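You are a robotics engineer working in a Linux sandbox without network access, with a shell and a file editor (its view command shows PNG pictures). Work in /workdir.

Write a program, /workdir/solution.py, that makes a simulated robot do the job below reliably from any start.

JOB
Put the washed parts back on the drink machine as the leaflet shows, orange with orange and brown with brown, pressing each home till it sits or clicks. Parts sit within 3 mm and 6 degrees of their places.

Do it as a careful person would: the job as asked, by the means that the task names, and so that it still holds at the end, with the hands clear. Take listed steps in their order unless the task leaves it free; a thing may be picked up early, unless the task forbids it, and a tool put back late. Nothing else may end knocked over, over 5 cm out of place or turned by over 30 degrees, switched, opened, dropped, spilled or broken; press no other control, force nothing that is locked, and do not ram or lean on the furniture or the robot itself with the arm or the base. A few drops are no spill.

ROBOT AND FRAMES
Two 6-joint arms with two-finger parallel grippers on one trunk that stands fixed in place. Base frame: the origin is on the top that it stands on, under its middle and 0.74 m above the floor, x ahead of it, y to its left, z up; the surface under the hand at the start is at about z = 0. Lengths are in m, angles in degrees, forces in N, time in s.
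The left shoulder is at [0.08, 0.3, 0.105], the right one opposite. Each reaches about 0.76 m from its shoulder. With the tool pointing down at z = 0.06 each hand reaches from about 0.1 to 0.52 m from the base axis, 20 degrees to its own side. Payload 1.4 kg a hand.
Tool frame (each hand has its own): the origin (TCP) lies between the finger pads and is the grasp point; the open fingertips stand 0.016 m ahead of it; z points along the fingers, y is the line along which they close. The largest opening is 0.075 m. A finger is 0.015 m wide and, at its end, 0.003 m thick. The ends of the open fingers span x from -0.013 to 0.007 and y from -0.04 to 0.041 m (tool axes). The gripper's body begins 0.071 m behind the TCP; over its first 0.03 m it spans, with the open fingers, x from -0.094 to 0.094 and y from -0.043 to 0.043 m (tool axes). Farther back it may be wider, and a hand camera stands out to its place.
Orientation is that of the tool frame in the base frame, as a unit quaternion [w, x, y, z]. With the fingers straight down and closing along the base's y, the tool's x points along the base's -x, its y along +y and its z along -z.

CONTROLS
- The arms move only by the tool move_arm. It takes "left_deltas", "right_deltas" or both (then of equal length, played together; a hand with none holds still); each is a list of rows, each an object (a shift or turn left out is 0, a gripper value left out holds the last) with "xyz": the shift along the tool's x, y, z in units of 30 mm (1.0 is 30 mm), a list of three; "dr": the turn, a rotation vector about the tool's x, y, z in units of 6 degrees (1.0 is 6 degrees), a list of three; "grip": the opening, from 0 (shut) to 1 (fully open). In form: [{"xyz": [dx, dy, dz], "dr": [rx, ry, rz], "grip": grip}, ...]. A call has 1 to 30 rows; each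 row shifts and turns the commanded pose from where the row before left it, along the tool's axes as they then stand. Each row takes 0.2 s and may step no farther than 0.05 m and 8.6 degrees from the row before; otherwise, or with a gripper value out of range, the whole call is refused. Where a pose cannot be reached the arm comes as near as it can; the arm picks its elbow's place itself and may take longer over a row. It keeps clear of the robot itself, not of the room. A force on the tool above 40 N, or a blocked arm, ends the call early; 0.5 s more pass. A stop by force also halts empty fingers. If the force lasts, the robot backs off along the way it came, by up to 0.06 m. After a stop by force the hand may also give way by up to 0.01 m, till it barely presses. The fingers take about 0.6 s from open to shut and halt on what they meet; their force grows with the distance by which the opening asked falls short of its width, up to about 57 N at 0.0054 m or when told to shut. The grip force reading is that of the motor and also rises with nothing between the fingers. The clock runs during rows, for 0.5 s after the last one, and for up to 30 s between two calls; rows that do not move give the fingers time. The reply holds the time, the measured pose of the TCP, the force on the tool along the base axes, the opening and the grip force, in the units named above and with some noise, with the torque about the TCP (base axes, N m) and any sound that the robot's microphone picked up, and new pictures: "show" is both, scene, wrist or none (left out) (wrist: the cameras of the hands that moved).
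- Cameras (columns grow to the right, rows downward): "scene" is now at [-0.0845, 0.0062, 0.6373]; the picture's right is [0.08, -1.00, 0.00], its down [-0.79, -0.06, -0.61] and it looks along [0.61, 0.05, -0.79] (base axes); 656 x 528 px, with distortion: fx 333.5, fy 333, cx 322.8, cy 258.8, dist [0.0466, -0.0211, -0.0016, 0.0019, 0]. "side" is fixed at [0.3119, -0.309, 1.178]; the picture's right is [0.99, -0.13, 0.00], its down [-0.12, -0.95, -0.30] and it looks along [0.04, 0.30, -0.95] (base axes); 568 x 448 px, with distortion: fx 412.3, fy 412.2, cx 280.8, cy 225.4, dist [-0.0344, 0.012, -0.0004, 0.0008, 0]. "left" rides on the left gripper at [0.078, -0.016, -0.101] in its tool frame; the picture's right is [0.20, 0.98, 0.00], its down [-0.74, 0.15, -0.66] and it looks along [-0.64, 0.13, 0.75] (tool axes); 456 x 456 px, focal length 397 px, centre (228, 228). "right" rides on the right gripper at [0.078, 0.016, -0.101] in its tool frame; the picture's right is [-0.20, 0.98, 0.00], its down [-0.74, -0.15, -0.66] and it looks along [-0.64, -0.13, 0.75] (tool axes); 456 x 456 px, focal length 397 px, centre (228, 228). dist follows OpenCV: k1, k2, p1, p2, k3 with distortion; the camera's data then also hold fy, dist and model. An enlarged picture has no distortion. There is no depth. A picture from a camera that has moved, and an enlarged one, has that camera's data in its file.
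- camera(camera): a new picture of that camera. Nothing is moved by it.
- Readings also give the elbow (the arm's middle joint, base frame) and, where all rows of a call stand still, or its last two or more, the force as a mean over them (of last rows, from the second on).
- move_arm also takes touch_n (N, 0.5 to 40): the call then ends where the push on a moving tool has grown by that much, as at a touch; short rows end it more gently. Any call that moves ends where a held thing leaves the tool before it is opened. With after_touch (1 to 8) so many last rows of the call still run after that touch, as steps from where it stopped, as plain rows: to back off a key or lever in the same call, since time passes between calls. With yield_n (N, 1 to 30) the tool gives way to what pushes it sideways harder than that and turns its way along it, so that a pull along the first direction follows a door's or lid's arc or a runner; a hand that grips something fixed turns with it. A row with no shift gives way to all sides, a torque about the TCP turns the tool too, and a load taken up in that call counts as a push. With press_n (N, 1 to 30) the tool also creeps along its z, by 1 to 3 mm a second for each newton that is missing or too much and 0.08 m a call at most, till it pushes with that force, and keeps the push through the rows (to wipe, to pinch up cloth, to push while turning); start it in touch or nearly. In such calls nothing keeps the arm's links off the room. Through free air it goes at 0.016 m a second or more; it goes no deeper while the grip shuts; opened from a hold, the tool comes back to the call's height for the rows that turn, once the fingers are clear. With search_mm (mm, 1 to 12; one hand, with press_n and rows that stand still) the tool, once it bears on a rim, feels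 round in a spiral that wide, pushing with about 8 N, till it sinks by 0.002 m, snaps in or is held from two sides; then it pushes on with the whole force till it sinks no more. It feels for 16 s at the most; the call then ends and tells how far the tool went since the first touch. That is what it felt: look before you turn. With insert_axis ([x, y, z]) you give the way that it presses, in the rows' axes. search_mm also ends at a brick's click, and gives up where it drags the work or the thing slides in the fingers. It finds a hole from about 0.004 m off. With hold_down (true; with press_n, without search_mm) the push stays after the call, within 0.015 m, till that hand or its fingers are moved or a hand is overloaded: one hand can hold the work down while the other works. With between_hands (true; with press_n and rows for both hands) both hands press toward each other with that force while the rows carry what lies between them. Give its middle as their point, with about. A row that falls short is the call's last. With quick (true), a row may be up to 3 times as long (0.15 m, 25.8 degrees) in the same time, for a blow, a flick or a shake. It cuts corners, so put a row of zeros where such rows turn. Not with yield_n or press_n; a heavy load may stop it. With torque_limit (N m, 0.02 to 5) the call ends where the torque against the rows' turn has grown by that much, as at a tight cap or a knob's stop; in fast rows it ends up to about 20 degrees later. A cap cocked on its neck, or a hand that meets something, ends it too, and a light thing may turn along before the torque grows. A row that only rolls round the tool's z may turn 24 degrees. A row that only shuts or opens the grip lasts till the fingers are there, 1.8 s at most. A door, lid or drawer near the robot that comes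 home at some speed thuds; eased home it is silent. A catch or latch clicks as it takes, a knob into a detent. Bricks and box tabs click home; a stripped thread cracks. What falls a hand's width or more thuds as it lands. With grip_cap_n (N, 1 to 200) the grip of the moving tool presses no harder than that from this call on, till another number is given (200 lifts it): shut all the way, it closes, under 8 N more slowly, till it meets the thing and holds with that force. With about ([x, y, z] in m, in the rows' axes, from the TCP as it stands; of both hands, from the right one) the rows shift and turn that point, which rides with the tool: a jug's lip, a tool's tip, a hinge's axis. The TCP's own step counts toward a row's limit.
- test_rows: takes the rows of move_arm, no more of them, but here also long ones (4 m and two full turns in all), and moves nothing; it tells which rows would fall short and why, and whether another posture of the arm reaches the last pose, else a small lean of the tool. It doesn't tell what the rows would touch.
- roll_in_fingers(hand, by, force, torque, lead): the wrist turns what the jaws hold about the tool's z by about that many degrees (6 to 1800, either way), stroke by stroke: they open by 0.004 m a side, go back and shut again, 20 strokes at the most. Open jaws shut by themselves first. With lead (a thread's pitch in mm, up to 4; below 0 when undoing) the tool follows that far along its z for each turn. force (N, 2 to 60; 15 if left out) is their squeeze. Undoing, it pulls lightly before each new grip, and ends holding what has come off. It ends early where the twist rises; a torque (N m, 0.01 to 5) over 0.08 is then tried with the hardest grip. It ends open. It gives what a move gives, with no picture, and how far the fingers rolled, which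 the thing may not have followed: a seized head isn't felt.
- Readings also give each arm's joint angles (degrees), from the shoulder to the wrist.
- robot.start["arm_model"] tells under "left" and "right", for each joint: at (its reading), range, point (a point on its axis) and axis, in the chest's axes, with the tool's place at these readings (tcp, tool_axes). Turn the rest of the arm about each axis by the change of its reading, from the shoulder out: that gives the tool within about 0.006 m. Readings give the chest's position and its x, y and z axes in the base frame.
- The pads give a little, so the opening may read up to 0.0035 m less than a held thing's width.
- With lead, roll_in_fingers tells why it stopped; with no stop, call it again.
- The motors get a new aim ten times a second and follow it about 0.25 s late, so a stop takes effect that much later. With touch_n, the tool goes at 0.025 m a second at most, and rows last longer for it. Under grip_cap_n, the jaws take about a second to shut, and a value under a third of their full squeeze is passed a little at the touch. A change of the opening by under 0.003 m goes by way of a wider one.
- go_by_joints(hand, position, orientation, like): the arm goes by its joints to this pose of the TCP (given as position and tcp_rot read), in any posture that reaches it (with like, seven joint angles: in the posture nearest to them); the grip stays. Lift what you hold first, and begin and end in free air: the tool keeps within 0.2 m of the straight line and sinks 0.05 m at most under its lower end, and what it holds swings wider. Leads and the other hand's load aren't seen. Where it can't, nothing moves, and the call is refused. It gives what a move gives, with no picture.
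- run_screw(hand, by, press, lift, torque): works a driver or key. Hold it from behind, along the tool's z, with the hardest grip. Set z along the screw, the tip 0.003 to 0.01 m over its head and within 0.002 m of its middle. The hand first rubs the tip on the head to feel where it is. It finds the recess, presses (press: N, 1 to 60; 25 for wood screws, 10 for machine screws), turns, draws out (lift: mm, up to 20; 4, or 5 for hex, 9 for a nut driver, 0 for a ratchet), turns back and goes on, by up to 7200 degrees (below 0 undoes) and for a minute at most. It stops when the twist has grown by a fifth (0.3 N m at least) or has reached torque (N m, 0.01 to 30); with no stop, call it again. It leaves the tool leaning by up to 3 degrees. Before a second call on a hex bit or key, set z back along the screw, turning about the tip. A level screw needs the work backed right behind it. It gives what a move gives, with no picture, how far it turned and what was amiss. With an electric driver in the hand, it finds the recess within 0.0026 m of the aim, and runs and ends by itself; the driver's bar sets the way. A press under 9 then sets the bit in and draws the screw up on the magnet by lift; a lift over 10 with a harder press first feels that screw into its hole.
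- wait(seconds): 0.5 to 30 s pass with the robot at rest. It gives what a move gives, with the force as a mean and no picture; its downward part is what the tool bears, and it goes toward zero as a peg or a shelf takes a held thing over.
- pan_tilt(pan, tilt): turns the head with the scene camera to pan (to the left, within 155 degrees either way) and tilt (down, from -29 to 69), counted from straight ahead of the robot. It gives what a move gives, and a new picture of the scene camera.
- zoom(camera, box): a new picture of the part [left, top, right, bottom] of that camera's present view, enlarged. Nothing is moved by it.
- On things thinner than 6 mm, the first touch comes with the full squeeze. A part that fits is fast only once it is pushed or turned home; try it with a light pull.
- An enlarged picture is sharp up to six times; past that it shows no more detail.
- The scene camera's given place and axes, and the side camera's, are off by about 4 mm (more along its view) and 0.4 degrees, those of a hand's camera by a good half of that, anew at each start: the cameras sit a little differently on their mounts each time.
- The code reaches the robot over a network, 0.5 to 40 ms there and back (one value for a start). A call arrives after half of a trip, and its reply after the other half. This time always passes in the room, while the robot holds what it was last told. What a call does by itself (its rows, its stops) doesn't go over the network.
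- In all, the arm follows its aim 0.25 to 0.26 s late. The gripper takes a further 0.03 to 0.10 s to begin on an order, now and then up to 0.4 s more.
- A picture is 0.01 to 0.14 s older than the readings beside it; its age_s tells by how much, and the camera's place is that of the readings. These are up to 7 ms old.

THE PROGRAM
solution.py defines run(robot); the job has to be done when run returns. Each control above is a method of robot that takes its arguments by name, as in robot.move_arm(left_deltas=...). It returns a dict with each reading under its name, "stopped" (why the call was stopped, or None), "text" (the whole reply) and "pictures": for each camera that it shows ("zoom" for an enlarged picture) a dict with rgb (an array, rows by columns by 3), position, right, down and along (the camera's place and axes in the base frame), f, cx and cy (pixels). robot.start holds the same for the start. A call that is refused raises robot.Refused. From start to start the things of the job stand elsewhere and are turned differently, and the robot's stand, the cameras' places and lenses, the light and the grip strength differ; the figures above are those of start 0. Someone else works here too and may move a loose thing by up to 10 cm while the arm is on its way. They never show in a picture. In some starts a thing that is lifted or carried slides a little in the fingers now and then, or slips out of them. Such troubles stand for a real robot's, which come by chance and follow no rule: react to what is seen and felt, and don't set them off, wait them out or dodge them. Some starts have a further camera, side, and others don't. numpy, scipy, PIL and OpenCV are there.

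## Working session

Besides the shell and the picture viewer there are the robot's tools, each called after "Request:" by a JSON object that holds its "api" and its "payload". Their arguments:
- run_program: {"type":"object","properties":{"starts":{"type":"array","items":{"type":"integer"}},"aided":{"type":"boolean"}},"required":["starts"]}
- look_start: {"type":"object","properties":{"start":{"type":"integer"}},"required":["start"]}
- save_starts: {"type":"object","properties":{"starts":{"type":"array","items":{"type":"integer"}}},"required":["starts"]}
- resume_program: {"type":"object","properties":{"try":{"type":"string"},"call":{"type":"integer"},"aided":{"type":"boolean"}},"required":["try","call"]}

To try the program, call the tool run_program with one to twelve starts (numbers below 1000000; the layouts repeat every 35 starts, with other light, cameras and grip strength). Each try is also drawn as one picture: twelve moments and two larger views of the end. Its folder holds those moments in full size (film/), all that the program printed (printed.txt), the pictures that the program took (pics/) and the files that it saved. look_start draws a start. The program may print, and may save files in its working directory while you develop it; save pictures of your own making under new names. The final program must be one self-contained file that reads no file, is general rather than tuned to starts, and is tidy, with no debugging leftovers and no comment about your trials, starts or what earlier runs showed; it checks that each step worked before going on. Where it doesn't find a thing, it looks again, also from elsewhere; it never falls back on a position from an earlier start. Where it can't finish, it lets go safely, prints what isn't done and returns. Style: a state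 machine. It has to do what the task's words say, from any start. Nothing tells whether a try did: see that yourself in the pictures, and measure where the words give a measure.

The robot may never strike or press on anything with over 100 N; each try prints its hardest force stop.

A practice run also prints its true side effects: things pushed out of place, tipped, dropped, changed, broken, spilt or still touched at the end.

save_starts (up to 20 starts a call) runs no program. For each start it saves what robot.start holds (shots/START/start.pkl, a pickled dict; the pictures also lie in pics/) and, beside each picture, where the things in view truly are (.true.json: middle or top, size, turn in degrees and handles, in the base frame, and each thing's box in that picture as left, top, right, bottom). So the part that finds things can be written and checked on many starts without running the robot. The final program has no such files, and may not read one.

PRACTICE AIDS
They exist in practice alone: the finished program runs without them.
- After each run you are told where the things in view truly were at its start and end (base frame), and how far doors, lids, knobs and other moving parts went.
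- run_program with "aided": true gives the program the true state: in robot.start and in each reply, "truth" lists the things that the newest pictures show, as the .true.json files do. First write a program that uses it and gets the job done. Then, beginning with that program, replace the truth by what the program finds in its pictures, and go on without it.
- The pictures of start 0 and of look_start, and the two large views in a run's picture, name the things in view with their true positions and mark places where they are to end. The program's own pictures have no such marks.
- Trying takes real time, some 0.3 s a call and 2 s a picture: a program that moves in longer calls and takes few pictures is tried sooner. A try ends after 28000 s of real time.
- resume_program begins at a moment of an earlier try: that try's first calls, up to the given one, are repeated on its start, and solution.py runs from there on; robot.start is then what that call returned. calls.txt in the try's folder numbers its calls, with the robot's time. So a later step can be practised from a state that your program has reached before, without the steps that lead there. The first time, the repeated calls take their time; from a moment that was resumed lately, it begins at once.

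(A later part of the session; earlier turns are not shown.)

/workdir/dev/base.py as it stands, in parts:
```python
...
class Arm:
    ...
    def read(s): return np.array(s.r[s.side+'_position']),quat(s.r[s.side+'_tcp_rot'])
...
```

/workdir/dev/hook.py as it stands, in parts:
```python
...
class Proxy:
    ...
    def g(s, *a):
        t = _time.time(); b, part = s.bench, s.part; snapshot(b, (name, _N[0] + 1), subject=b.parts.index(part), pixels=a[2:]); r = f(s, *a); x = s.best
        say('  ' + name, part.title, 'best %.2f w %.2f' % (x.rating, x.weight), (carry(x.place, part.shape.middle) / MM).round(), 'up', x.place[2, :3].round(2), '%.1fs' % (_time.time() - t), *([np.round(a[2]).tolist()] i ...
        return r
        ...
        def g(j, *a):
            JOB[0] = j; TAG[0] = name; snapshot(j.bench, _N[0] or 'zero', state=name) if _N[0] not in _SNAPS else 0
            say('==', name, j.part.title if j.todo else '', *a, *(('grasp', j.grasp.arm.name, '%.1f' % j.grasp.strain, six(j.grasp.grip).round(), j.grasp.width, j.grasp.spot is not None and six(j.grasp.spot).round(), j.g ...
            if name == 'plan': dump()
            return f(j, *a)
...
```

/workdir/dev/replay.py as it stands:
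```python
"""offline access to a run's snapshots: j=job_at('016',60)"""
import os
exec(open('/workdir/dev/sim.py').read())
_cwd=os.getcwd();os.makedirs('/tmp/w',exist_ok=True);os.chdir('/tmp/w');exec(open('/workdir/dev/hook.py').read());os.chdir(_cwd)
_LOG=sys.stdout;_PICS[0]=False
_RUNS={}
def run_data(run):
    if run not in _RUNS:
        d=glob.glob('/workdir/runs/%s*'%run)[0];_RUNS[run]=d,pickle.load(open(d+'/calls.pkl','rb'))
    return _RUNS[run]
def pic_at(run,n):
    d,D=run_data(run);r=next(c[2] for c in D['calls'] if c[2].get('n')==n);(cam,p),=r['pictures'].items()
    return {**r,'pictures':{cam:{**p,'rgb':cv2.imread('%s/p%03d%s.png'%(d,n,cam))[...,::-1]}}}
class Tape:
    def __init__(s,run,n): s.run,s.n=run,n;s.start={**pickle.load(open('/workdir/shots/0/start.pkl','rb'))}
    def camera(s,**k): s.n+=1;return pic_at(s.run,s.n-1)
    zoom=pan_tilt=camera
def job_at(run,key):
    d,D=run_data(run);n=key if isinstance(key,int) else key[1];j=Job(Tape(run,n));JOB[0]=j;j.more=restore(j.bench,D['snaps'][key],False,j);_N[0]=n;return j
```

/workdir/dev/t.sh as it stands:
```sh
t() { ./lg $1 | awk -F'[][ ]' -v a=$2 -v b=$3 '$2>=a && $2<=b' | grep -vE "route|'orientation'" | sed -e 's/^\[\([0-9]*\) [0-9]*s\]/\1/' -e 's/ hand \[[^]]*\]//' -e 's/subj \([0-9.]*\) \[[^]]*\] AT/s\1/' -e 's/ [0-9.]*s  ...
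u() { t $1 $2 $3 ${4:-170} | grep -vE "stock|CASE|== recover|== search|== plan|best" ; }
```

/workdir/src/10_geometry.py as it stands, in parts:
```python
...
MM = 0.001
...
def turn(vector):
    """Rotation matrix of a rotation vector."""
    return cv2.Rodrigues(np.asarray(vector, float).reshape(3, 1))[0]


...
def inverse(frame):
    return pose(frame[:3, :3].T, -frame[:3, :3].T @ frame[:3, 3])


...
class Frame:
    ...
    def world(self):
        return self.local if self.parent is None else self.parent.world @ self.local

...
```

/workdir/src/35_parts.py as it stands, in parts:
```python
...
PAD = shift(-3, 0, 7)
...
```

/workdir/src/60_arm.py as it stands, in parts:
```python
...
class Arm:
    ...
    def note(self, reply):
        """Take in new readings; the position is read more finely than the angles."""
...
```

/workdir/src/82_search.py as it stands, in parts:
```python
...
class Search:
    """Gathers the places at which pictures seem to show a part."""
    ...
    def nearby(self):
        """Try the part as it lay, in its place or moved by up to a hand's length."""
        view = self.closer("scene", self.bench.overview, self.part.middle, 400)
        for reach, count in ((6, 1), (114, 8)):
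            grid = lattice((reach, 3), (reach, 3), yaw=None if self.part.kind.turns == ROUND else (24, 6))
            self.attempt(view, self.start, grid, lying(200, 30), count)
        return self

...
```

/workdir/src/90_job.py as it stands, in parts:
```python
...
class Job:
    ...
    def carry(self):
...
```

View /tmp/a.jpg

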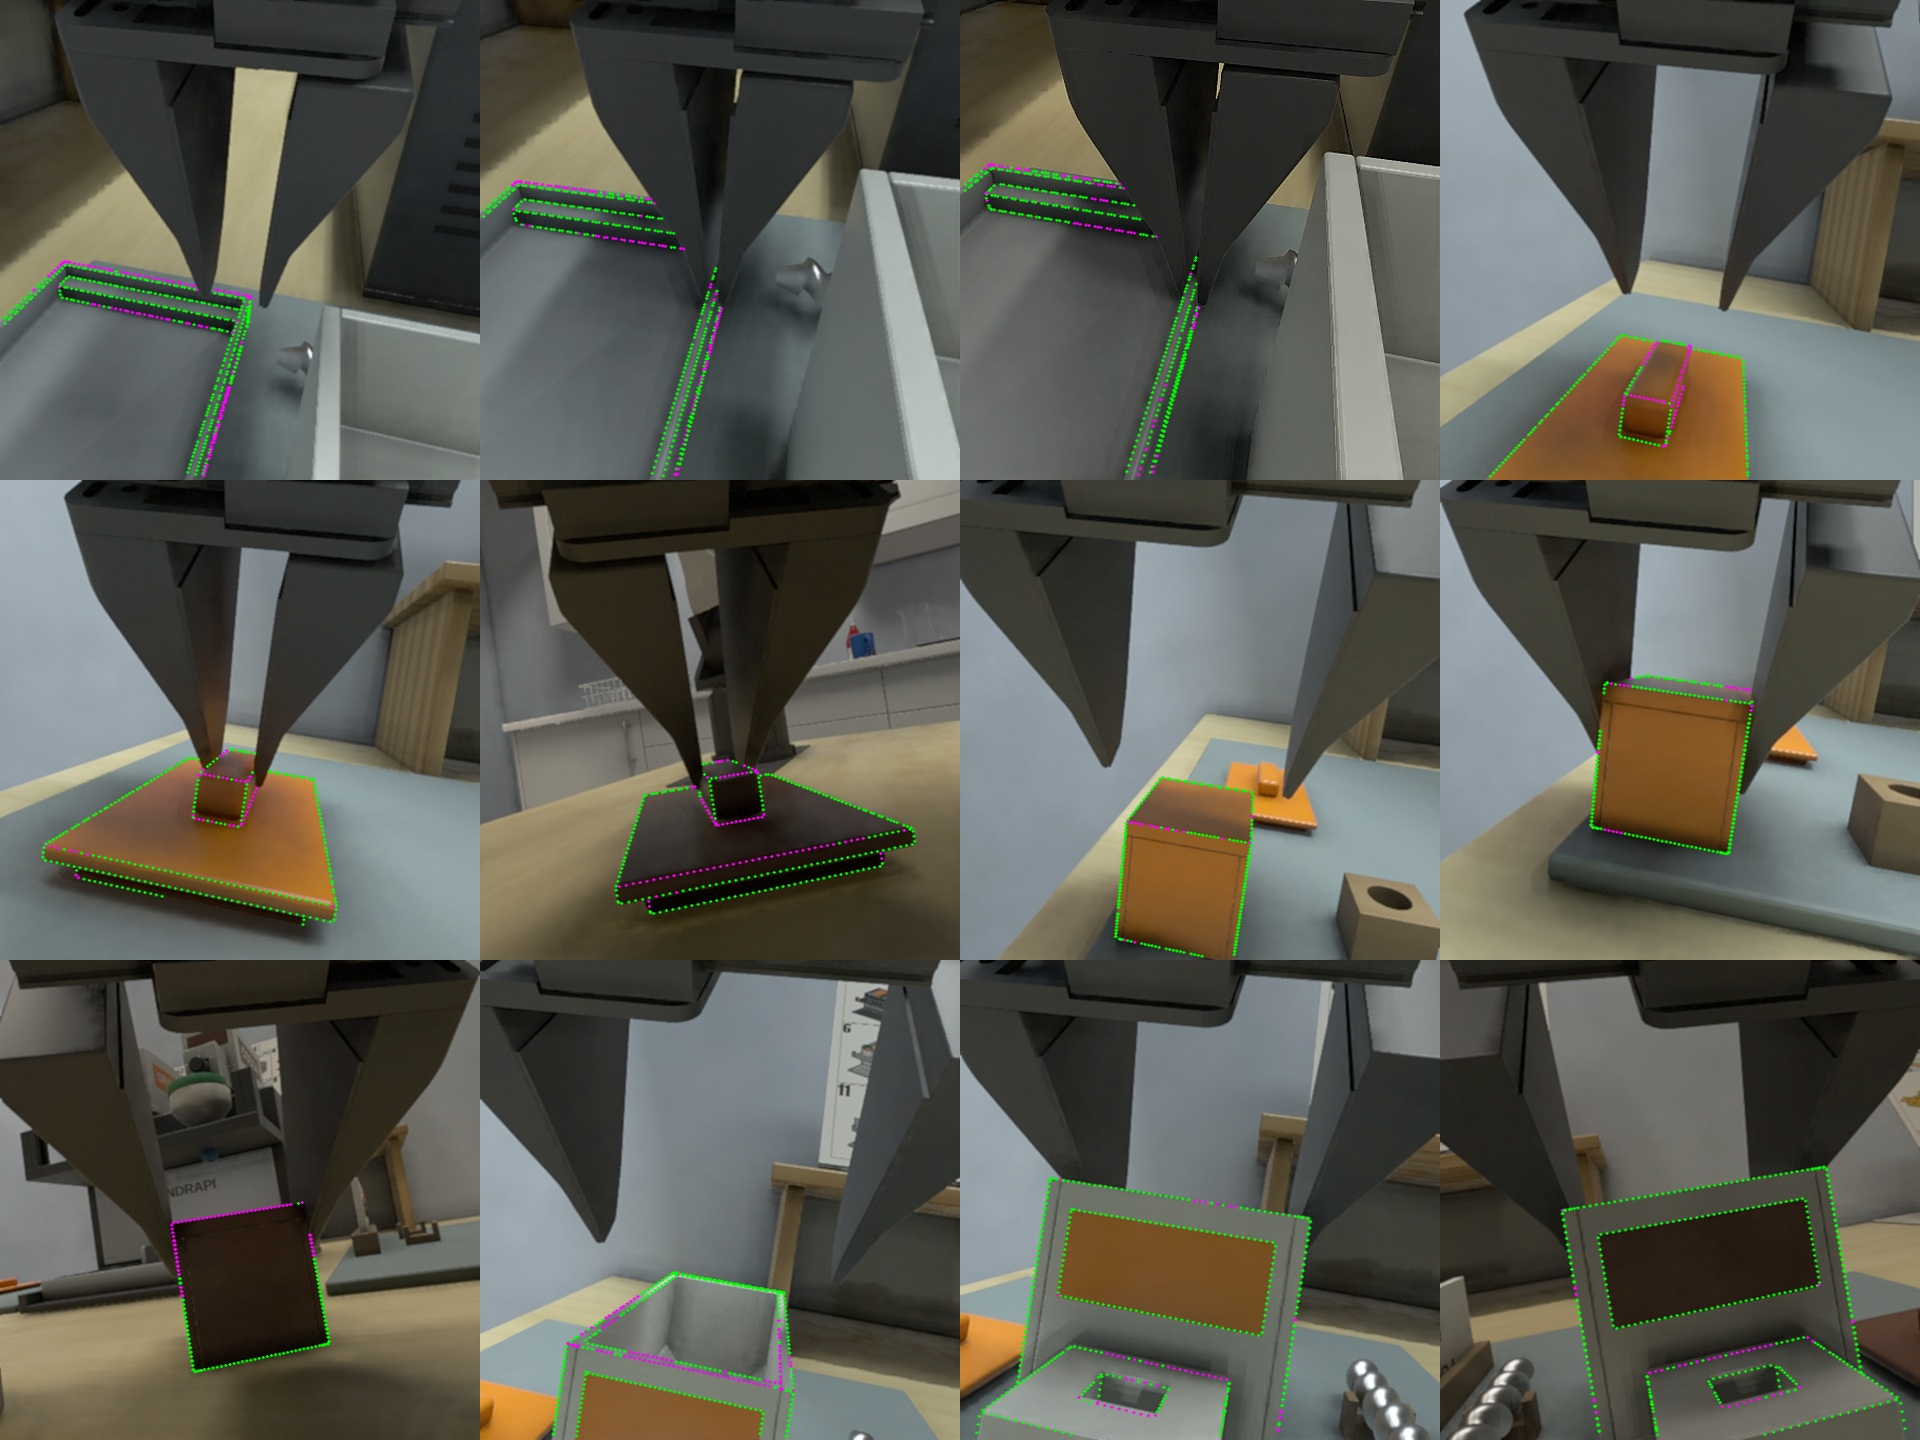

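```bash
cd /workdir && cat > /tmp/a.py <<'E'
exec(open('/workdir/dev/replay.py').read())
from collections import defaultdict
R=defaultdict(list)
for run in sorted(glob.glob('/workdir/runs/027*')):
    run=run.split('/')[-1]
    d,D=run_data(run)
    log=open(d+'/log.txt').read();calls={c[2].get('n'):c for c in D['calls']}
    for m in list(re.finditer(r'\[(\d+) \d+s\] == pick ',log)):
        n=int(m[1])
        ks=[k for k in D['snaps'] if isinstance(k,tuple) and k[0]=='look' and k[1]>n and pickle.loads(D['snaps'][k])['more']['subject'] is not None]
        if not ks: continue
        key=ks[0]
        if pickle.loads(D['snaps'][key])['more']['tag']!='pick' or calls[key[1]+1][0]!='move_arm': continue
        j=job_at(run,key);arm=j.arm;p=j.part;g=j.grasp;goal=p.world@g.turn@g.grip
        h0=arm.hand.world
        arm.note(calls[key[1]+1][2])
        R[p.name].append([*carry(inverse(goal),carry(arm.hand.world,PAD[:3,3]))/MM-PAD[:3,3]/MM,carry(inverse(goal),h0[:3,3])[1]/MM,np.linalg.norm(h0[:3,3]-goal[:3,3])/MM])
for k,v in R.items():
    v=np.array(v);print(k,len(v),'mean',v.mean(0).round(1),'sd',v.std(0).round(1),'max',abs(v).max(0).round(1), np.sort(np.linalg.norm(v[:,:3],axis=1))[-4:].round(1))
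j=job_at('027_start41',('nearby',80));s=Search(j.bench,j.part).nearby()
E
time python3 /tmp/a.py
```

```text
pan 8 mean [-0.2 -1.  -3.5 -0.1 46.2] sd [1.  2.8 1.5 3.9 7.8] max [ 1.9  6.1  5.7  6.6 63.5] [5.  5.2 5.8 6.6]
grille 15 mean [-0.1  0.4 -3.2 -1.9 34.2] sd [2.5 0.7 3.8 4.  6.5] max [ 6.2  1.6 13.2  8.8 45.1] [ 6.4  6.7 11.5 13.4]
nozzle 16 mean [ 0.2  0.3 -0.  -0.7 32.6] sd [0.7 0.6 1.  9.2 8.2] max [ 1.8  1.6  1.9 21.8 62.9] [1.9 1.9 1.9 2. ]
funnel 16 mean [ 0.5 -0.7 -0.1 -0.5 33.1] sd [1.  0.8 1.  2.4 1.8] max [ 2.5  2.7  2.3  7.1 36.2] [2.3 2.4 2.8 2.8]
trap 17 mean [ 0.4 -0.7 -0.4 -0.6 29.1] sd [0.9 1.1 0.9 1.9 1. ] max [ 2.   2.1  2.8  4.2 30.2] [2.3 2.5 2.7 3. ]
canister 17 mean [ 0.8 -0.  -0.7 -0.7 46.7] sd [1.6 0.8 1.6 1.8 3.5] max [ 5.8  1.7  4.6  3.9 59.6] [2.5 3.2 3.4 7.4]
auger 17 mean [ 0.3  0.1 -0.7  0.3 43.7] sd [ 0.9  0.9  0.9  7.7 16.2] max [ 1.6  1.6  2.5 11.1 65.1] [2.  2.  2.5 2.9]
chute 23 mean [ 0.3  0.1 -0.3  0.4 44.1] sd [ 1.2  1.2  0.9  2.6 13.1] max [  3.3   3.3   1.9  10.6 100.8] [3.1 3.1 3.3 3.5]
lid 21 mean [-0.2 -0.3 -1.3 -1.1 30.4] sd [1.  0.8 0.8 1.9 2.7] max [ 1.6  1.7  2.8  5.5 35.8] [2.5 2.6 2.6 3.1]
panel 9 mean [-2.4 -0.7 -3.3  0.9 80.5] sd [ 4.   1.1  2.9  1.9 27.8] max [  7.2   2.3   6.2   4.8 123.7] [6.7 7.2 8.1 9.4]
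[80 30s]   nearby grille best 0.56 w 4.94 [ 560. -272.   18.] up [-0. -0.  1.] 2.3s
real	0m31.985s
user	0m49.129s
sys	0m0.769s
```

```bash
cd /workdir && . dev/t.sh; for r in runs/027* runs/026*; do n=$(basename $r); echo "$n: $(u $n 0 140 | awk '/== pick grille/{exit} /== carry pan/{f=1} f' | grep -E ' l\+| r\+|TROUBLE' | head -5 | sed -e 's/^[0-9]* [lr]+ [0-9.]* //' -e 's/T \[[^]]*\]//' | tr '\n' '|' | tr -s ' ' | cut -c1-420)"; done
```

```text
027_start35: s0.54 [-124.9 6.3 -1.1 1.5 -0.2 0.8] -90,0 ERR [-2.2 -0.9 1.6] |s0.52 [-111.4 0.7 2.9 0.1 0.1 -0.1] -91,1 ERR [-2.6 -0.4 2.6] |s0.52 [-107.2 1.4 2.4 -0.6 1.2 0.4] -90,2 ERR [-2.3 -0.5 2.1] |s0.53 [-109.8 -0.1 2.7 0.1 -0.4 0 ] -91,1 ERR [-3 -1.1 1.4] |s0.51 [-107.2 -0.2 3.8 -0.5 1.7 0.4] -90,2 ERR [-2.1 -0.2 1.5] |
027_start41: s0.46 [-124.2 6.4 -0.2 0.9 0.3 -0.3] -90,1 ERR [-0.3 -0.7 -0.5] |s0.49 [-109.6 0 2.9 -0.2 0.4 0 ] -90,0 ERR [0.3 0 -0.4] |s0.50 [-100.9 -0.4 3.2 0.1 -0.2 0 ] -90,1 ERR [-0.1 -0.4 -0.1] |s0.49 [-45.1 -0.6 0.4 -0.1 -0.2 0.1] -90,0 ERR [-0.3 -0.6 0.1] |s0.65 [-45.1 -0.1 0.1 0 -0.3 0.3] -90,0 ERR [-0.3 -0.1 -0.2] |
027_start43: s0.51 [-120 1 2.4 0.5 0.4 0.4] -90,1 ERR [-1.2 -1.1 -0.9] |s0.50 [-110.4 -0.2 2.8 0.1 0.3 -0.3] -91,1 ERR [-0.5 -0.2 -0.5] |s0.52 [-104.4 -0.8 4.8 0.4 0.1 -0.4] -90,1 ERR [-3.6 -0.9 0.5] |s0.46 [-44.7 -0.2 3.9 -1.1 -0.3 0.8] -90,1 ERR [-3.9 0 0.6] |s0.49 [-42.6 0.2 2.1 -0.9 -0.5 0 ] -90,0 ERR [-1.9 0.4 1.8] |
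027_start45: s0.59 [-127.5 13.6 -2.1 0.7 0.3 0.8] -89,1 ERR [-2.7 -0.5 -1.4] |s0.55 [-109.4 0.3 4.8 0.5 -0.1 0.4] -90,0 ERR [-1.6 0.2 0.5] |s0.63 [-110.3 0.8 1.2 0.5 0.2 0.1] -90,0 ERR [-1.4 -0.3 0.9] |s0.58 [-109.6 -0.2 2.6 -0.3 -0.1 0.1] -90,0 ERR [-1.8 -0.2 0.3] |s0.58 [-101.4 0 3 -0.8 -0.5 -0.3] -91,1 ERR [-0.7 0.1 -0.3] |
027_start48: s0.55 [-126.9 3.9 3.6 1.6 0.1 -0.7] -91,0 ERR [-0.1 -2.3 0.3] |s0.57 [-110.6 1.6 1.1 0.5 0 0 ] -90,1 ERR [0.2 -2.5 0.8] |s0.55 [-110.8 0.2 3.5 0.5 -0.2 -0.1] -90,1 ERR [-1 -1.9 2.2] |s0.57 [-109.6 -0.6 6.3 0 -0.1 0.1] -90,2 ERR [-0.8 -1.6 2 ] |s0.52 [-104 -4.4 2.8 -2.6 0.4 0.4] -90,3 ERR [0.9 -2 -0.5] |
027_start49: s0.48 [-122.6 3.2 1.5 -0.4 0 0.2] -90,3 ERR [-0.8 -1.7 2.2] GONE [left c|s0.53 [-110.8 2.4 -1.2 -1 0.9 -0.3] -90,2 ERR [-0.8 -1.4 0.5] |s0.52 [-109.3 -0.2 1.9 -0.5 -0.1 -0.2] -90,1 ERR [-0.6 -1.1 -0.4] |s0.51 [-110.2 0.4 2.8 -0.1 0.1 -0.2] -90,0 ERR [-0.4 -1.6 -0.5] |s0.53 [-100.9 -0.5 2.2 -0.3 0 0.1] -90,1 ERR [-0.1 -1.5 -0.1] |
027_start51: s0.50 [-122.3 6.7 -2.8 0 0.1 -0.3] -90,0 ERR [0.5 -1.3 -1.1] |s0.48 [-110.6 0.8 3.3 -0.1 0 -0.4] -90,0 ERR [0.2 -0.2 -1 ] |s0.53 [-101.2 -1.1 3.2 -0.4 -0.3 0 ] -90,0 ERR [0.5 0 -1.1] |s0.52 [-44.3 -0.2 1.7 0.1 -0.7 0.5] -89,1 ERR [0.4 -0.2 -0.6] |s0.66 [-44.4 0.3 0.4 0 -0.8 0.6] -90,0 ERR [0.3 0.3 0 ] |
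027_start54: s0.52 [-125.9 6.1 -0.6 0.9 0.6 0.1] -90,1 ERR [-3 0.9 -0.9] |s0.53 [-107.7 -0.8 4.4 0.6 -0.1 0.2] -90,1 ERR [-2.9 -0.9 1.1] |s0.59 [-109.7 0.5 3.1 0.1 -0.2 0 ] -91,1 ERR [-1.9 -0.5 0.8] |s0.62 [-100.1 0.9 2.1 -1 -0.4 -0.6] -91,1 ERR [-1.4 0.1 -0.2] |s0.53 [-44.6 -0.8 3 -0.8 -0.7 -0.2] -90,1 ERR [-0.9 -0.7 -0.3] |
026_start0: s0.49 [-120.9 6 0.7 1.3 0 0.6] -90,1 ERR [-1.1 -1.2 0.4] |s0.42 [-111.3 -0.3 3.8 0.7 0.1 0.8] -90,0 ERR [-2.5 -1.4 1.5] |s0.48 [-110.5 -0.7 3.7 0.4 -0.2 -0.2] -91,1 ERR [-2.7 -0.8 2.4] |s0.48 [-110.3 -0.7 3.8 -0.2 -0.1 -0.1] -91,1 ERR [-3.5 -0.6 2.5] |s0.49 [-107.2 0.8 1.8 -0.7 1.5 0.5] -90,2 ERR [-2.2 -0.1 1.5] |
026_start13: 48 TROUBLE (stopped in row 29 (left hand): the held thing left the tool; the commanded pose is now the measured one) [carry, go, travel, send, call, call]|67 TROUBLE (no grip reaches it) [plan, grasp]|79 TROUBLE (no grip reaches it) [plan, grasp]|96 TROUBLE (no grip reaches it) [plan, grasp]|113 TROUBLE (no grip reaches it) [plan, grasp]|
026_start14: s0.47 [-123.9 1 4.4 0.6 0.4 0.9] -90,1 ERR [-2 -1.1 0.1] |s0.50 [-109.3 0.5 2.7 0.1 -0.4 0 ] -90,0 ERR [-1.6 -1.5 -0.6] |s0.50 [-100.2 -0.6 3.7 -0.4 -0.1 -0.2] -91,0 ERR [-0.4 -0.6 -0.6] |s0.49 [-45.4 -0.2 1.2 -0.2 -0.5 0.5] -90,1 ERR [-1.6 -1.1 -0.1] |s0.66 [-43.7 0.7 0.1 -0.1 -0.4 -0.3] -90,0 ERR [0.1 -0.3 -0.2] |
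026_start15: s0.54 [-120.9 8.1 -1 -0.3 0.3 -0.7] -91,1 ERR [-1.1 0.1 0.7] |s0.44 [-112.8 0.7 -0.3 -0.3 -0.5 0.4] -90,1 ERR [-4.1 -1.2 -1.6] |s0.41 [-111.2 -2.1 5 2.6 0.2 0.2] -90,1 ERR [-5.4 -3.5 0.7] |s0.44 [-110.3 2.1 2.4 -1.4 -0.6 -0.3] -90,2 ERR [-4.6 -0.7 0.1] |s0.46 [-101.2 -0.5 4.6 -1.2 0 -0.6] -90,1 ERR [-5.4 0.7 -0.7] |
026_start16: s0.45 [-129.2 7.6 2.9 1 0.8 -0.2] -91,1 ERR [-1.2 -0.5 -0.4] |s0.51 [-112.2 2.3 2 0.6 0.4 0.1] -90,1 ERR [-1.3 -0.8 -0.3] |s0.54 [-108.7 -0.7 4.3 -0.1 -0.1 0 ] -90,0 ERR [-0.9 -0.7 0 ] |s0.51 [-109.7 0.3 3.6 0 0.1 -0.2] -90,0 ERR [-0.9 0.3 0.3] |s0.50 [-100.4 -2.4 4.6 -0.3 -0.2 -0.2] -90,1 ERR [-0.7 -0.3 0.3] |
026_start17: s0.48 [-127.3 -1.3 1.9 2 -0.2 0.3] -90,1 ERR [-3.5 -1.6 1.6] |s0.46 [-109.4 3.2 3.7 0.2 0 0.5] -90,1 ERR [-3.6 0.1 3.4] |s0.47 [-110.6 -0.4 3.8 0 0 0.2] -90,2 ERR [-4.8 -0.4 3.5] |s0.47 [-108.1 -0.9 -0.5 -1.5 0.4 0.7] -90,2 ERR [-3.3 -0.7 1.2] |s0.44 [-109 -0.5 3.1 0.4 -0.1 0.5] -91,1 ERR [-4.2 -1.6 0.8] |
026_start18: s0.36 [-125 10.7 1.1 2.3 0.7 -0.2] -90,2 ERR [0.9 -1.6 0.8] GONE [left can|s0.36 [-109.7 -0.3 3.2 -0.2 0.2 0.1] -90,1 ERR [1.1 -1.2 0.9] |s0.38 [-100.4 1.2 1.7 -1.3 0 -0.2] -90,1 ERR [1.4 0.4 -1.6] |s0.40 [-47.1 -0.4 1.2 0.3 -1.1 0.1] -90,1 ERR [-0.5 -0.5 -0.1] |s0.57 [-46.3 -0.1 0.5 -0.1 -0.9 0.2] -90,0 ERR [0.4 -0.1 0.2] |
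026_start19: s0.48 [-120.4 7.1 0.2 0.6 0.3 0.2] -91,0 ERR [-3.5 -2 -0.1] |s0.48 [-109.3 1 2.4 -0.3 0.1 0.1] -91,0 ERR [-2.5 -1 0.1] |s0.54 [-110.8 0.9 1.4 0 -0.1 -0.6] -91,0 ERR [-1 -1.1 0.1] |s0.54 [-109.1 0.8 2.7 0.1 0.2 0 ] -90,0 ERR [-1.3 -1.2 0.4] |s0.55 [-102.3 1.1 2.8 -0.1 0.3 -0.1] -90,0 ERR [-1.4 -0.9 0.5] |
```

```bash
cd /workdir && . dev/t.sh; python3 dev/stat.py 027; u 027_start48 18 75 | cut -c1-150
```

```text
027_start35 1306s pan@0 P^caeaeaeprS | gril@87 PD=r | pan@139 S^ | gril@155  | Lnoz@158 =*r | Rnoz@189 =*r | Lfun@220 =r | Rfun@252 =r | Ltra@285 =r | Rtra@323 =<pop>*r | Lcan@354 =*r | Rcan@383 =*r | Laug@414 =rS | Raug@466 =rS[x]S | Lchu@553 Pcaeaep*r | Rchu@598 Pcaeaeaep*r | Llid@649 =*r | Rlid@681 =*r | pane@713 =r
027_start41 1292s pan@0 =rS | gril@64 P[x]?[x]?[x]?[x]?[x]?[x]?[x]B | Lnoz@149 =*r | Rnoz@179 =*r | Lfun@208 =r | Rfun@240 =r | Ltra@272 =r | Rtra@304 =r | Lcan@343 =*r | Rcan@373 =*r | Laug@404 =rS | Raug@462 =rS | Lchu@519 Pcaeaep*r | Rchu@567 PDPcaeaeaep*r | Llid@642 =*r | Rlid@674 =*r | pane@710 =r
027_start43 1326s pan@0 =rS | gril@67 PD=r | pan@114 S^ | gril@131  | Lnoz@134 =*r | Rnoz@163 =*r | Lfun@192 =r | Rfun@224 =r | Ltra@258 =r | Rtra@289 P^caepr | Lcan@320 =*r | Rcan@350 =*r | Laug@380 P^caeprS | Raug@440 Pc<pop>aeprS | Rcan@499 [x]Pp[x]pr | Lchu@553 Pcaeaeaeae[x]aeaeaep*r | Rchu@641 PDPcaeaeaep*r | Llid@707 =*r | Rlid@739 =*r | pane@771 =r
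027_start45 1331s pan@0 =rS | gril@77 P^D=r | pan@125 S^ | gril@139  | Lnoz@142 =*r | Rnoz@172 =*r | Lfun@206 =r | Rfun@237 =r | Ltra@269 =r | Rtra@302 P^caepr | Lcan@333 =*r | Rcan@363 =*r | Laug@404 =rS | Raug@455 =rS | Lchu@504 Pcaeaeaeaep*r | Rchu@566 PDPcaeaep*r | Llid@622 P[x]?P^^^caep*r | Rlid@668 PD=*r | pane@724 Pcaeaepr
027_start48 1965s pan@0 =[x]aeaeaeae[x]aeaeaeae[x]aeaeaeae[x]aeaeaeae[..x]aeaeaeae[x]B | Lnoz@503 =*r | Rnoz@539 Pcaeaep*r | Lfun@583 P[x]?P^caepr | Rfun@636 =r | Ltra@668 =r | Rtra@700 P[x]?=<pop>r[x]Pcae*pr | Lcan@790 Pcae*pr | Rcan@821 =*r | Laug@851 P[DROP]?=rS | Raug@926 =rS | Lchu@980 PDPcaeaeaeaep*r | Rchu@1057 Pcaeaep*r | Llid@1103 P^^D=*r | Rlid@1153 =*r | pane@1192 PDPcaeaeaepr
027_start49 1400s pan@0 =rS | gril@75 PDPcaeaeaepr | pan@154 S | gril@169  | Lnoz@172 =*r | Rnoz@202 =*r | Lfun@232 =r | Rfun@263 =r | Ltra@295 =[x]pr | Rtra@351 =^r | Lcan@384 =*r | Rcan@429 =*r | Laug@460 =rS^ | Raug@516 =rS | Lchu@577 Pcaeaeaep*r | Rchu@624 PDPcaeaeaep*r | Llid@693 =*r | Rlid@725 PDPcaeaep*r | pane@786 =r
027_start51 1749s pan@0 =rS | gril@67 P^^DPc^aeaea^ep[x]p[x]p^[x]a^eae[x]cD[DROP]?P^D=r | pan@293 S^ | gril@309  | Lnoz@312 =*r | Rnoz@341 =*r | Lfun@369 =r | Rfun@401 =r | Ltra@432 =r | Rtra@463 =r | Lcan@497 =*r | Rcan@527 Pca^ep*r | Laug@564 =rS | Raug@628 =rS | Lchu@690 Pcaeaeaep*r | Rchu@739 PDPcaeaep*r | Llid@805 =*r | Rlid@843 PD=*r | pane@904 =r
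027_start54 1357s pan@0 =rS | gril@72 PD^=[x]pr | pan@143 S^ | gril@158  | Lnoz@161 =*r | Rnoz@191 =*r | Lfun@220 Pcaeaepr | Rfun@266 =r | Ltra@298 =r | Rtra@331 =r | Lcan@365 =*r | Rcan@396 =*r | Laug@427 =rS | Raug@482 P^caep[x]^prS | Lchu@544 Pcaeaep*r | Rchu@591 PD^Pcaeaep*r | Llid@649 =*r | Rlid@681 PD=*r | pane@738 =r
18 r 0.72
18 == pick pan grasp left 3.5 [-46 -55 22 116 116 -21] 2.4 False False
20 l 0.61 subj 0.69 [-0.1 0 0 0 0 -0.1] T [262 250 0] -90,0 ERR [1.9 1.6 -0.4] 
23 l 0.67 subj 0.61 [-0.6 -0.3 0.1 0 -0.1 -0.3] T [261 250 0] -90,0 ERR [2.4 1.4 -0.3] 
23 == lift pan
25 l 0.56 subj 0.65 [0.4 0.2 0 0.1 0.1 0.2] T [259 251 34] -90,1 ERR [2 1 -0.4] 
25 == carry pan
27 r 0.8
31 l+ 0.76 s0.55 [-126.9 3.9 3.6 1.6 0.1 -0.7] T [-127 6 3] -91,0 ERR [-0.1 -2.3 0.3] 
31 == align pan
38 l+ 0.75 s0.57 [-110.6 1.6 1.1 0.5 0 0 ] T [-111 4 0] -90,1 ERR [0.2 -2.5 0.8] 
43 l+ 0.75 s0.55 [-110.8 0.2 3.5 0.5 -0.2 -0.1] T [-110 2 1] -90,1 ERR [-1 -1.9 2.2] 
50 l+ 0.74 s0.57 [-109.6 -0.6 6.3 0 -0.1 0.1] T [-109 1 4] -90,2 ERR [-0.8 -1.6 2 ] 
50 == enter pan
54 l+ 0.74 s0.52 [-104 -4.4 2.8 -2.6 0.4 0.4] T [-105 -2 3] -90,3 ERR [0.9 -2 -0.5] 
54 == press pan
55 TROUBLE (it has caught on something) [press, push]
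59 l+ 0.73 s0.60 [-108.4 -4.3 2 -4 2.9 0.3] T [-105 -1 4] -90,5 ERR [-3.2 -2.7 -2.3] 
59 == align pan
67 l+ 0.74 s0.55 [-105.9 0.8 7.4 2.1 0.2 -0.1] T [-104 1 5] -90,1 ERR [-2.1 -0.6 2.1] 
74 l+ 0.74 s0.52 [-109.7 -2.3 7.2 -0.4 -0.2 0.4] T [-107 -2 4] -90,3 ERR [-2.9 -0.3 2.9] 
```

```bash
cd /workdir && . dev/t.sh; u 027_start35 25 70 | cut -c1-150; ls runs/027_start35/v0[3-5]*; ls runs/026_start17/v0[3-5]*
```

```text
25 l 0.48 subj 0.62 [0.3 -0.5 0.3 0.2 -0.2 -0.6] T [245 267 24] -90,1 ERR [0.7 1 0.2] 
25 == carry pan
27 r 0.69
32 l+ 0.68 s0.54 [-124.9 6.3 -1.1 1.5 -0.2 0.8] T [-123 7 -3] -90,0 ERR [-2.2 -0.9 1.6] 
32 == align pan
37 l+ 0.67 s0.52 [-111.4 0.7 2.9 0.1 0.1 -0.1] T [-109 1 0] -91,1 ERR [-2.6 -0.4 2.6] 
37 == enter pan
41 l+ 0.66 s0.52 [-107.2 1.4 2.4 -0.6 1.2 0.4] T [-105 2 0] -90,2 ERR [-2.3 -0.5 2.1] 
41 == align pan
48 l+ 0.68 s0.53 [-109.8 -0.1 2.7 0.1 -0.4 0 ] T [-107 1 1] -91,1 ERR [-3 -1.1 1.4] 
48 == enter pan
52 l+ 0.68 s0.51 [-107.2 -0.2 3.8 -0.5 1.7 0.4] T [-105 0 2] -90,2 ERR [-2.1 -0.2 1.5] 
52 == align pan
59 l+ 0.68 s0.53 [-109.3 -0.9 3.5 -0.1 -0.1 -0.1] T [-107 0 2] -91,1 ERR [-2.5 -0.9 1.2] 
59 == enter pan
63 l+ 0.69 s0.52 [-100.8 0.7 4.1 0 -0.1 -0.1] T [-99 1 2] -90,1 ERR [-2 -0.3 1.8] 
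63 == press pan
69 l+ 0.65 s0.51 [-46.7 0 2.7 -1.1 -0.3 0.6] T [-45 1 2] -90,1 ERR [-1.9 -0.8 0.4] 
69 == release pan
runs/027_start35/v032.jpg
runs/027_start35/v037.jpg
runs/027_start35/v041.jpg
runs/027_start35/v048.jpg
runs/027_start35/v052.jpg
runs/027_start35/v059.jpg
runs/026_start17/v037s.jpg
runs/026_start17/v038s.jpg
runs/026_start17/v040.jpg
runs/026_start17/v043.jpg
runs/026_start17/v045.jpg
runs/026_start17/v047.jpg
runs/026_start17/v052.jpg
runs/026_start17/v059.jpg
```

View /workdir/runs/027_start35/v037.jpg

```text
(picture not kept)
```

```bash
cd /workdir && . dev/t.sh; echo 51; u 027_start51 100 215 | grep -v "== " | cut -c1-125; echo 43; grep -E "^\[(44[5-9]|45[0-9]) " runs/027_start43/log.txt | cut -c1-250
```

```text
51
103 r+ 0.72 s0.47 [0.5 2 27.8 4.5 -11.1 0 ] T [-4 2 34] -90,22 ERR [2.6 -0.9 -6.9] 
107 r+ 0.72 s0.48 [-0.1 1.5 29.7 3 -11.9 -0.8] T [-4 1 36] -90,22 ERR [1.9 -0.1 -7 ] 
114 r+ 0.73 s0.50 [2.1 -0.1 22.3 4 -9.2 0.1] T [-1 0 30] -90,20 ERR [1.5 -0.9 -7.4] 
121 r+ 0.72 s0.49 [2.1 1.1 24.7 3.1 -10.1 0.3] T [-2 1 32] -89,20 ERR [2.4 -0.5 -7 ] 
128 r+ 0.72 s0.49 [2.2 -1.7 25.4 3.5 -10.3 0 ] T [-2 -2 32] -90,21 ERR [2.4 -0.4 -7.3] 
132 r+ 0.73 s0.49 [0.3 -0.2 32.7 0.8 -12.5 -0.3] T [-4 0 40] -90,22 ERR [2.2 -0.4 -7.1] 
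139 shifted grille 0.49 [-0.1 0.2 6.5 0.2 -8.7 0 ]
139 r+ 0.73 s0.54 [-1.6 4.2 29.3 4.2 -18.5 0.3] T [-4 4 30] -89,20 ERR [-0.8 -0.6 -0.7] 
143 r+ 0.72 s0.56 [0.1 -2.5 10 0.1 -13.1 0.1] T [-3 -1 12] -89,13 ERR [0.9 -1.6 -1.8] 
148 r+ 0.72 s0.56 [0.8 -3.4 8.8 1.1 -12.3 0 ] T [-3 -2 10] -90,12 ERR [1.7 -1.6 -2 ] 
153 r+ 0.72 s0.59 [1.5 -2.5 8.2 1.5 -12.5 -0.3] T [-3 -1 10] -90,12 ERR [2.4 -1.8 -2.6] 
153 TROUBLE (it does not go all the way in) [press]
157 r+ 0.72 s0.56 [1.7 -3.9 8.2 0.8 -12.3 -0.6] T [-3 -1 10] -90,12 ERR [2.6 -3.1 -2.5] 
163 r+ 0.71 s0.55 [1.7 -2.4 8 0.8 -12 -0.8] T [-3 0 10] -91,12 ERR [2.6 -2.6 -2.7] 
168 r+ 0.7 s0.56 [1.2 -2.4 7.8 0.8 -12.1 -0.8] T [-3 0 10] -91,12 ERR [2.2 -2.6 -2.9] 
168 TROUBLE (it does not go all the way in) [press]
172 r+ 0.7 s0.56 [1.4 -2.1 7.3 1.1 -12.2 -0.6] T [-3 0 10] -91,12 ERR [2.3 -2.4 -3.4] 
178 r+ 0.7 s0.54 [1.4 -2.3 6.8 0.5 -11.8 -1 ] T [-3 1 10] -91,11 ERR [2.5 -3.5 -2.9] 
183 shifted grille 0.54 [0.4 0 -0.1 0.1 -0.3 -0.1]
183 r+ 0.7 s0.55 [6.3 -1.9 1.2 -0.5 -11 -1.5] T [-3 1 10] -91,11 ERR [7.4 -2.8 -8.5] 
183 TROUBLE (it does not go all the way in) [press]
187 r+ 0.7 s0.57 [6.6 -1.8 1.1 -0.6 -10.9 -1.5] T [-3 1 10] -91,11 ERR [7.8 -2.7 -8.6] 
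193 shifted grille 0.35 [-6.1 0.2 3 0.5 9.9 0 ]
193 r+ 0.69 s0.49 [-8.4 5.6 25 4 -0.3 1.3] T [-9 4 32] -89,11 ERR [0.6 0.7 -7.5] 
200 r+ 0.71 s0.49 [0.8 3.3 25.4 4.5 -10.1 0.5] T [-3 3 32] -89,20 ERR [2.1 -0.6 -7.3] 
204 r+ 0.71 s0.49 [0.1 2 27.1 2 -10.4 -0.5] T [-4 1 34] -91,20 ERR [2.4 0.6 -6.6] 
211 r+ 0.71 s0.49 [2.1 2.5 25.1 4.2 -9.8 0.2] T [-2 2 32] -89,20 ERR [2.4 -0.3 -7.6] 
215 r+ 0.71 s0.48 [0.8 1 30.2 2.2 -11.4 -0.7] T [-4 0 36] -91,21 ERR [2.9 0.6 -6.5] 
215 TROUBLE (it does not go in) [enter]
43
[445 1177s]   look r 0.72 hand [-0.5  0.  -0.2 -0.2 -0.   0.2] subj 0.58 [ 0.  -0.4 -0.4 -0.  -0.   0. ] 0.9s TRUE off [ -21. -174. -172.] yaw -90.0 tilt 1 ERR [-0.9 -1.2 -0.4] 
[445 1177s] == lift right auger
[446 1179s]    . r 6  t 735.9 F [3.1, 1.5, -1.5] w 14.5/52
[447 1180s]   look r 0.76 hand [ 0.7  0.7  0.2 -0.1  0.1 -0.2] subj 0.61 [-0.   0.1  0.2  0.3 -0.  -0.1] 1.0s TRUE off [ -23. -175. -142.] yaw -90.0 tilt 2 ERR [-1.3 -1.3  0. ] 
[447 1180s] == carry right auger
[448 1185s]    . l 15  t 740.1 F [-1.3, -0.5, -1.3] w 0.0/38
[449 1186s]   look l 0.59 hand [ 0.5 -0.2 -2.2  0.  -0.4 -0. ] 1.8s  
[450 1196s]    . r 20  t 746.5 F [-4.0, -1.8, -4.9] w 14.5/52 heard: pop
[453 1212s]   look r+ 0.62 hand [ 2.2 -1.9 -0.2 -0.   0.5 -0.2] subj 0.67 [ 2.1  0.1 -0.7 -0.  -0.4 -0.6] AT [-159.4    2.2   -7.4    0.4    0.2    1.7] 15.7s TRUE off [-160.    2.   -6.] yaw -88.0 tilt 29 ERR [ 0.7  0.3 -0.9] GONE ['right funnel', '
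[453 1212s] == align right auger
[454 1223s]    . r 8  t 754.5 F [-0.8, 0.2, -2.7] w 14.5/52
[455 1226s]    . r 8  t 756.6 F [0.0, 0.7, -1.8] w 14.5/52
[456 1228s]    . r 8  t 758.8 F [0.5, -0.5, -2.3] w 14.5/52
[457 1230s]    . r 8  t 760.9 F [1.6, 0.0, -0.1] w 14.5/52
```

```bash
cd /workdir && grep -E "^\[(453|46[0-9]|47[0-9]|48[0-9]|49[0-9]|50[0-5]) " -A1 runs/027_start43/log.txt | grep -E "look|delta|heard|==|TROU" | cut -c1-330 | head -40; cat dev/relook.py
```

```text
[453 1212s]   look r+ 0.62 hand [ 2.2 -1.9 -0.2 -0.   0.5 -0.2] subj 0.67 [ 2.1  0.1 -0.7 -0.  -0.4 -0.6] AT [-159.4    2.2   -7.4    0.4    0.2    1.7] 15.7s TRUE off [-160.    2.   -6.] yaw -88.0 tilt 29 ERR [ 0.7  0.3 -0.9] GONE ['right funnel', 'right trap'] 
         delta [ 2.89 -0.08  0.05  0.91  1.38 -3.63] machine:0.71/1147 mat:0.68/519 pan:0.64/508 grille:0.52/756 Lnozzle:0.29/32 Lfunnel:0.73/63 Rfunnel:0.17/89 Ltrap:0.70/167 Rtrap:0.22/171 Lcanister:0.66/418 Rcanister:0.65/454 Lauger:0.60/39 Rauger:0.68/293 Lchute:0.71/8 Llid:0.66/62 panel:0.71/56 Rnozzle:0.07/36 Rchute:0.81/9
[453 1212s] == align right auger
[460 1240s]   look r+ 0.65 hand [-1.7 -1.   0.1  0.2 -0.4  0.2] subj 0.64 [ 0.1 -0.  -0.5 -0.   0.2  0. ] AT [-138.4   -1.5   -0.2   -0.2   -0.    -0.1] 10.0s TRUE off [-139.   -1.    0.] yaw -90.0 tilt 28 ERR [ 0.6 -0.4 -0.7] 
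         delta [ 2.44 -0.26  0.15  0.91  1.46 -3.72] machine:0.70/1320 mat:0.70/421 pan:0.64/617 grille:0.53/775 Lnozzle:0.32/33 Lfunnel:0.81/76 Rfunnel:0.49/88 Ltrap:0.73/193 Rtrap:0.39/163 Lcanister:0.71/578 Rcanister:0.71/569 Lauger:0.60/40 Rauger:0.66/285 Llid:0.65/57 panel:0.74/59 Rnozzle:0.18/34 Rchute:0.79/31 Rlid:0.52/97
[465 1269s]   look r+ 0.65 hand [ 0.2 -0.1  0.2  0.  -0.  -0.1] subj 0.64 [ 0.1  0.1  0.   0.  -0.  -0.1] AT [-140.4    0.5    0.1   -0.1    0.    -0.3] 19.3s TRUE off [-141.    1.    0.] yaw -90.0 tilt 28 ERR [ 0.7 -0.4 -0.4] 
         delta [ 2.53 -0.2   0.16  0.87  1.52 -3.74] machine:0.70/1295 mat:0.69/424 pan:0.67/620 grille:0.53/780 Lnozzle:0.31/31 Lfunnel:0.79/74 Rfunnel:0.49/86 Ltrap:0.71/193 Rtrap:0.39/164 Lcanister:0.71/559 Rcanister:0.71/562 Lauger:0.57/40 Rauger:0.66/291 Llid:0.62/58 panel:0.75/59 Rnozzle:0.20/38 Rchute:0.77/38 Rlid:0.54/96
[465 1269s] == enter right auger
[469 1294s]   look r+ 0.65 hand [ 1.   0.2 -0.  -0.   0.2 -0.1] subj 0.62 [ 0.   0.2 -0.3 -0.   0.2  0.3] AT [-128.8   -1.    -1.1   -0.1    0.4    0.2] 19.3s TRUE off [-130.   -1.   -0.] yaw -90.0 tilt 28 ERR [ 1.3  0.1 -0.6] 
         delta [ 2.46 -0.36  0.23  0.86  1.39 -3.78] machine:0.70/1356 mat:0.69/385 pan:0.66/631 grille:0.52/831 Lnozzle:0.30/39 Lfunnel:0.78/80 Ltrap:0.72/207 Rtrap:0.37/165 Lcanister:0.73/654 Rcanister:0.73/635 Lauger:0.60/43 Rauger:0.65/280 Llid:0.66/53 panel:0.78/60 Rnozzle:0.19/37 Rfunnel:0.49/88 Rchute:0.72/23 Rlid:0.53/10
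[469 1294s] == press right auger
[477 1326s]   look r+ 0.67 hand [ 0.6 -0.3  0.3 -0.   0.2 -0.1] subj 0.61 [-0.9  0.4  0.4  0.   0.4  0.7] AT [-20.4   0.2   1.    0.1   0.4   0.8] 7.2s TRUE off [-21.   0.   2.] yaw -90.0 tilt 29 ERR [ 0.6  0.  -0.5] GONE ['right nozzle'] 
         delta [ 1.13 -0.69  0.37  0.77  0.17 -4.41] machine:0.69/896 mat:0.78/117 grille:0.52/44 Lnozzle:0.37/65 Rnozzle:0.24/63 Lfunnel:0.66/148 Rfunnel:0.58/151 Ltrap:0.74/306 Rtrap:0.26/279 Lcanister:0.74/1378 Rcanister:0.72/1003 Lauger:0.60/92 Rauger:0.65/111 Llid:0.81/4 panel:0.90/47 Rlid:0.44/11
[477 1326s] == release right auger
[479 1336s] == shove right auger
[483 1342s]   look r+ 0.66 hand [ 0.5 -0.3 -0.3 -0.   0.1 -0.1] subj 0.71 [ 0.   0.6 -0.7  0.  -0.7  0.1] AT [-20.4   0.8   0.2   0.1  -0.3   0.8] 3.3s TRUE off [-21.   0.  -0.] yaw -90.0 tilt 26 ERR [0.6 0.6 0.7] GONE ['right nozzle'] 
         delta [ 1.98  1.23 -0.38  1.86  0.59 -3.02] machine:0.64/750 Rfunnel:0.36/98 Rtrap:0.25/174 Lcanister:0.77/1192 Rcanister:0.69/742 Lauger:0.52/66 Rauger:0.78/72 mat:0.83/10 Lnozzle:0.37/37 Rnozzle:0.15/42 Lfunnel:0.61/118 Ltrap:0.75/154 Rlid:0.53/10
[496 1367s] == check right auger
[499 1371s]   look r+ 0.66 hand [ 0.3 -0.1  0.3  0.1  0.1 -0.1] subj 0.61 [-0.4 -0.1 -0.  -0.  -0.   0. ] AT [-0.4 -0.1 -0.  -0.  -0.   0. ] 4.1s TRUE off [-1.  0. -0.] yaw -89.0 tilt 26 ERR [ 0.6 -0.2  0.5] GONE ['right nozzle', 'right trap'] 
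         delta [ 1.8   1.35 -0.41  1.85  0.47 -3.1 ] machine:0.64/707 Rnozzle:0.20/79 Rfunnel:0.32/144 Ltrap:0.75/191 Rtrap:0.22/171 Lcanister:0.76/1397 Rcanister:0.71/781 Lauger:0.57/78 Rauger:0.70/49 panel:0.47/4 mat:0.84/9 Lnozzle:0.13/9 Lfunnel:0.59/113
[499 1371s] == check right canister
[502 1377s]   look r+ 0.67 hand [-0.1  0.1  0.   0.   0.   0. ] subj 0.71 [ 0.1  0.   0.  -0.1 -0.1 -0. ] AT [-0.  -0.2 -0.5 -0.2  0.5 -0.1] 5.4s TRUE off [-0.  0. -0.] yaw -90.0 tilt 0 ERR [ 0.5 -0.  -0.3] GONE ['right nozzle'] 
         delta [ 1.79  1.38 -0.45  1.89  0.46 -3.08] machine:0.65/730 Rnozzle:0.21/73 Rfunnel:0.34/138 Ltrap:0.74/178 Rtrap:0.25/167 Lcanister:0.76/1343 Rcanister:0.71/735 Lauger:0.55/72 Rauger:0.71/47 panel:0.50/4 mat:0.78/11 Lfunnel:0.60/69
[504 1383s]   look r 0.7 hand [ 0.5 -0.4 -0.6  0.1 -0.1  0. ] 1.1s  
         delta [ 1.11 -1.    0.67  0.45  0.35 -4.18] machine:0.72/203 Lnozzle:0.01/3 Lfunnel:0.86/14 Ltrap:0.71/67 Rtrap:0.42/47 Lcanister:0.67/293 Rcanister:0.75/416 Lauger:0.76/19 Rauger:0.65/24
[506 1386s]   look l 0.65 hand [ 0.4  0.8  0.5  0.1 -0.  -0.1] 1.3s  
"""relook(run, name, shape=None): replay the looks at a part; returns rows (n, tag, err xyz, sight, shifted)"""
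import os;os.environ['OMP_NUM_THREADS']=os.environ['OPENBLAS_NUM_THREADS']='1'
exec(open('/workdir/dev/replay.py').read())
_LOG=open('/dev/null','w')
def truth_of(run,n,b,p):
    d,D=run_data(run);_TRUTH.clear()
    for c in D['calls']:
        if n<=c[2].get('n',-1)<=n+2 and c[2].get('truth') and c[0] in('camera','zoom'): t=c[2]['truth'];_TRUTH.append((n,t['things'] if isinstance(t,dict) else t))
    s=true_error(b,p);return np.array(s.split('ERR')[1].strip(' []').split(),float) if s else np.full(3,np.nan)
def relook(run,name,tags,shape=None,step=1):
    d,D=run_data(run);out=[]
    keys=[k for k in D['snaps'] if isinstance(k,tuple) and k[0]=='pre']
    for k in keys:
        m=pickle.loads(D['snaps'][k])['more']
        if m['subject'] is None or ('look',k[1]) not in D['snaps']: continue
        tag=pickle.loads(D['snaps'][('look',k[1])])['more']['tag']
        if tag not in tags or [kk.name for kk in KINDS for _ in kk.sides][m['subject']]!=name: continue
        out.append((k,tag))
    rows=[]
    for k,tag in out[::step]:
        j=job_at(run,k);b=j.bench;m=j.more;a=b.arms[m['side']];p=b.parts[m['subject']]
        if shape:
            for q in b.parts:
                if q.name==name: q.shape=shape(q.side)
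        if p.parent is a.hand and not os.environ.get('RAW'):
            p.local=p.taken;p.taken=max(inverse(j.grasp.grip)@p.kind.alike,key=lambda t:np.trace(t[:3,:3].T@p.local[:3,:3]));p.slide()
        b.look(a,p,b.arms[-a.side] if m['helped'] else None);rows.append((k[1],tag,truth_of(run,k[1],b,p),b.sights[p]))
    return rows
```

View /workdir/runs/027_start43/v453.jpg

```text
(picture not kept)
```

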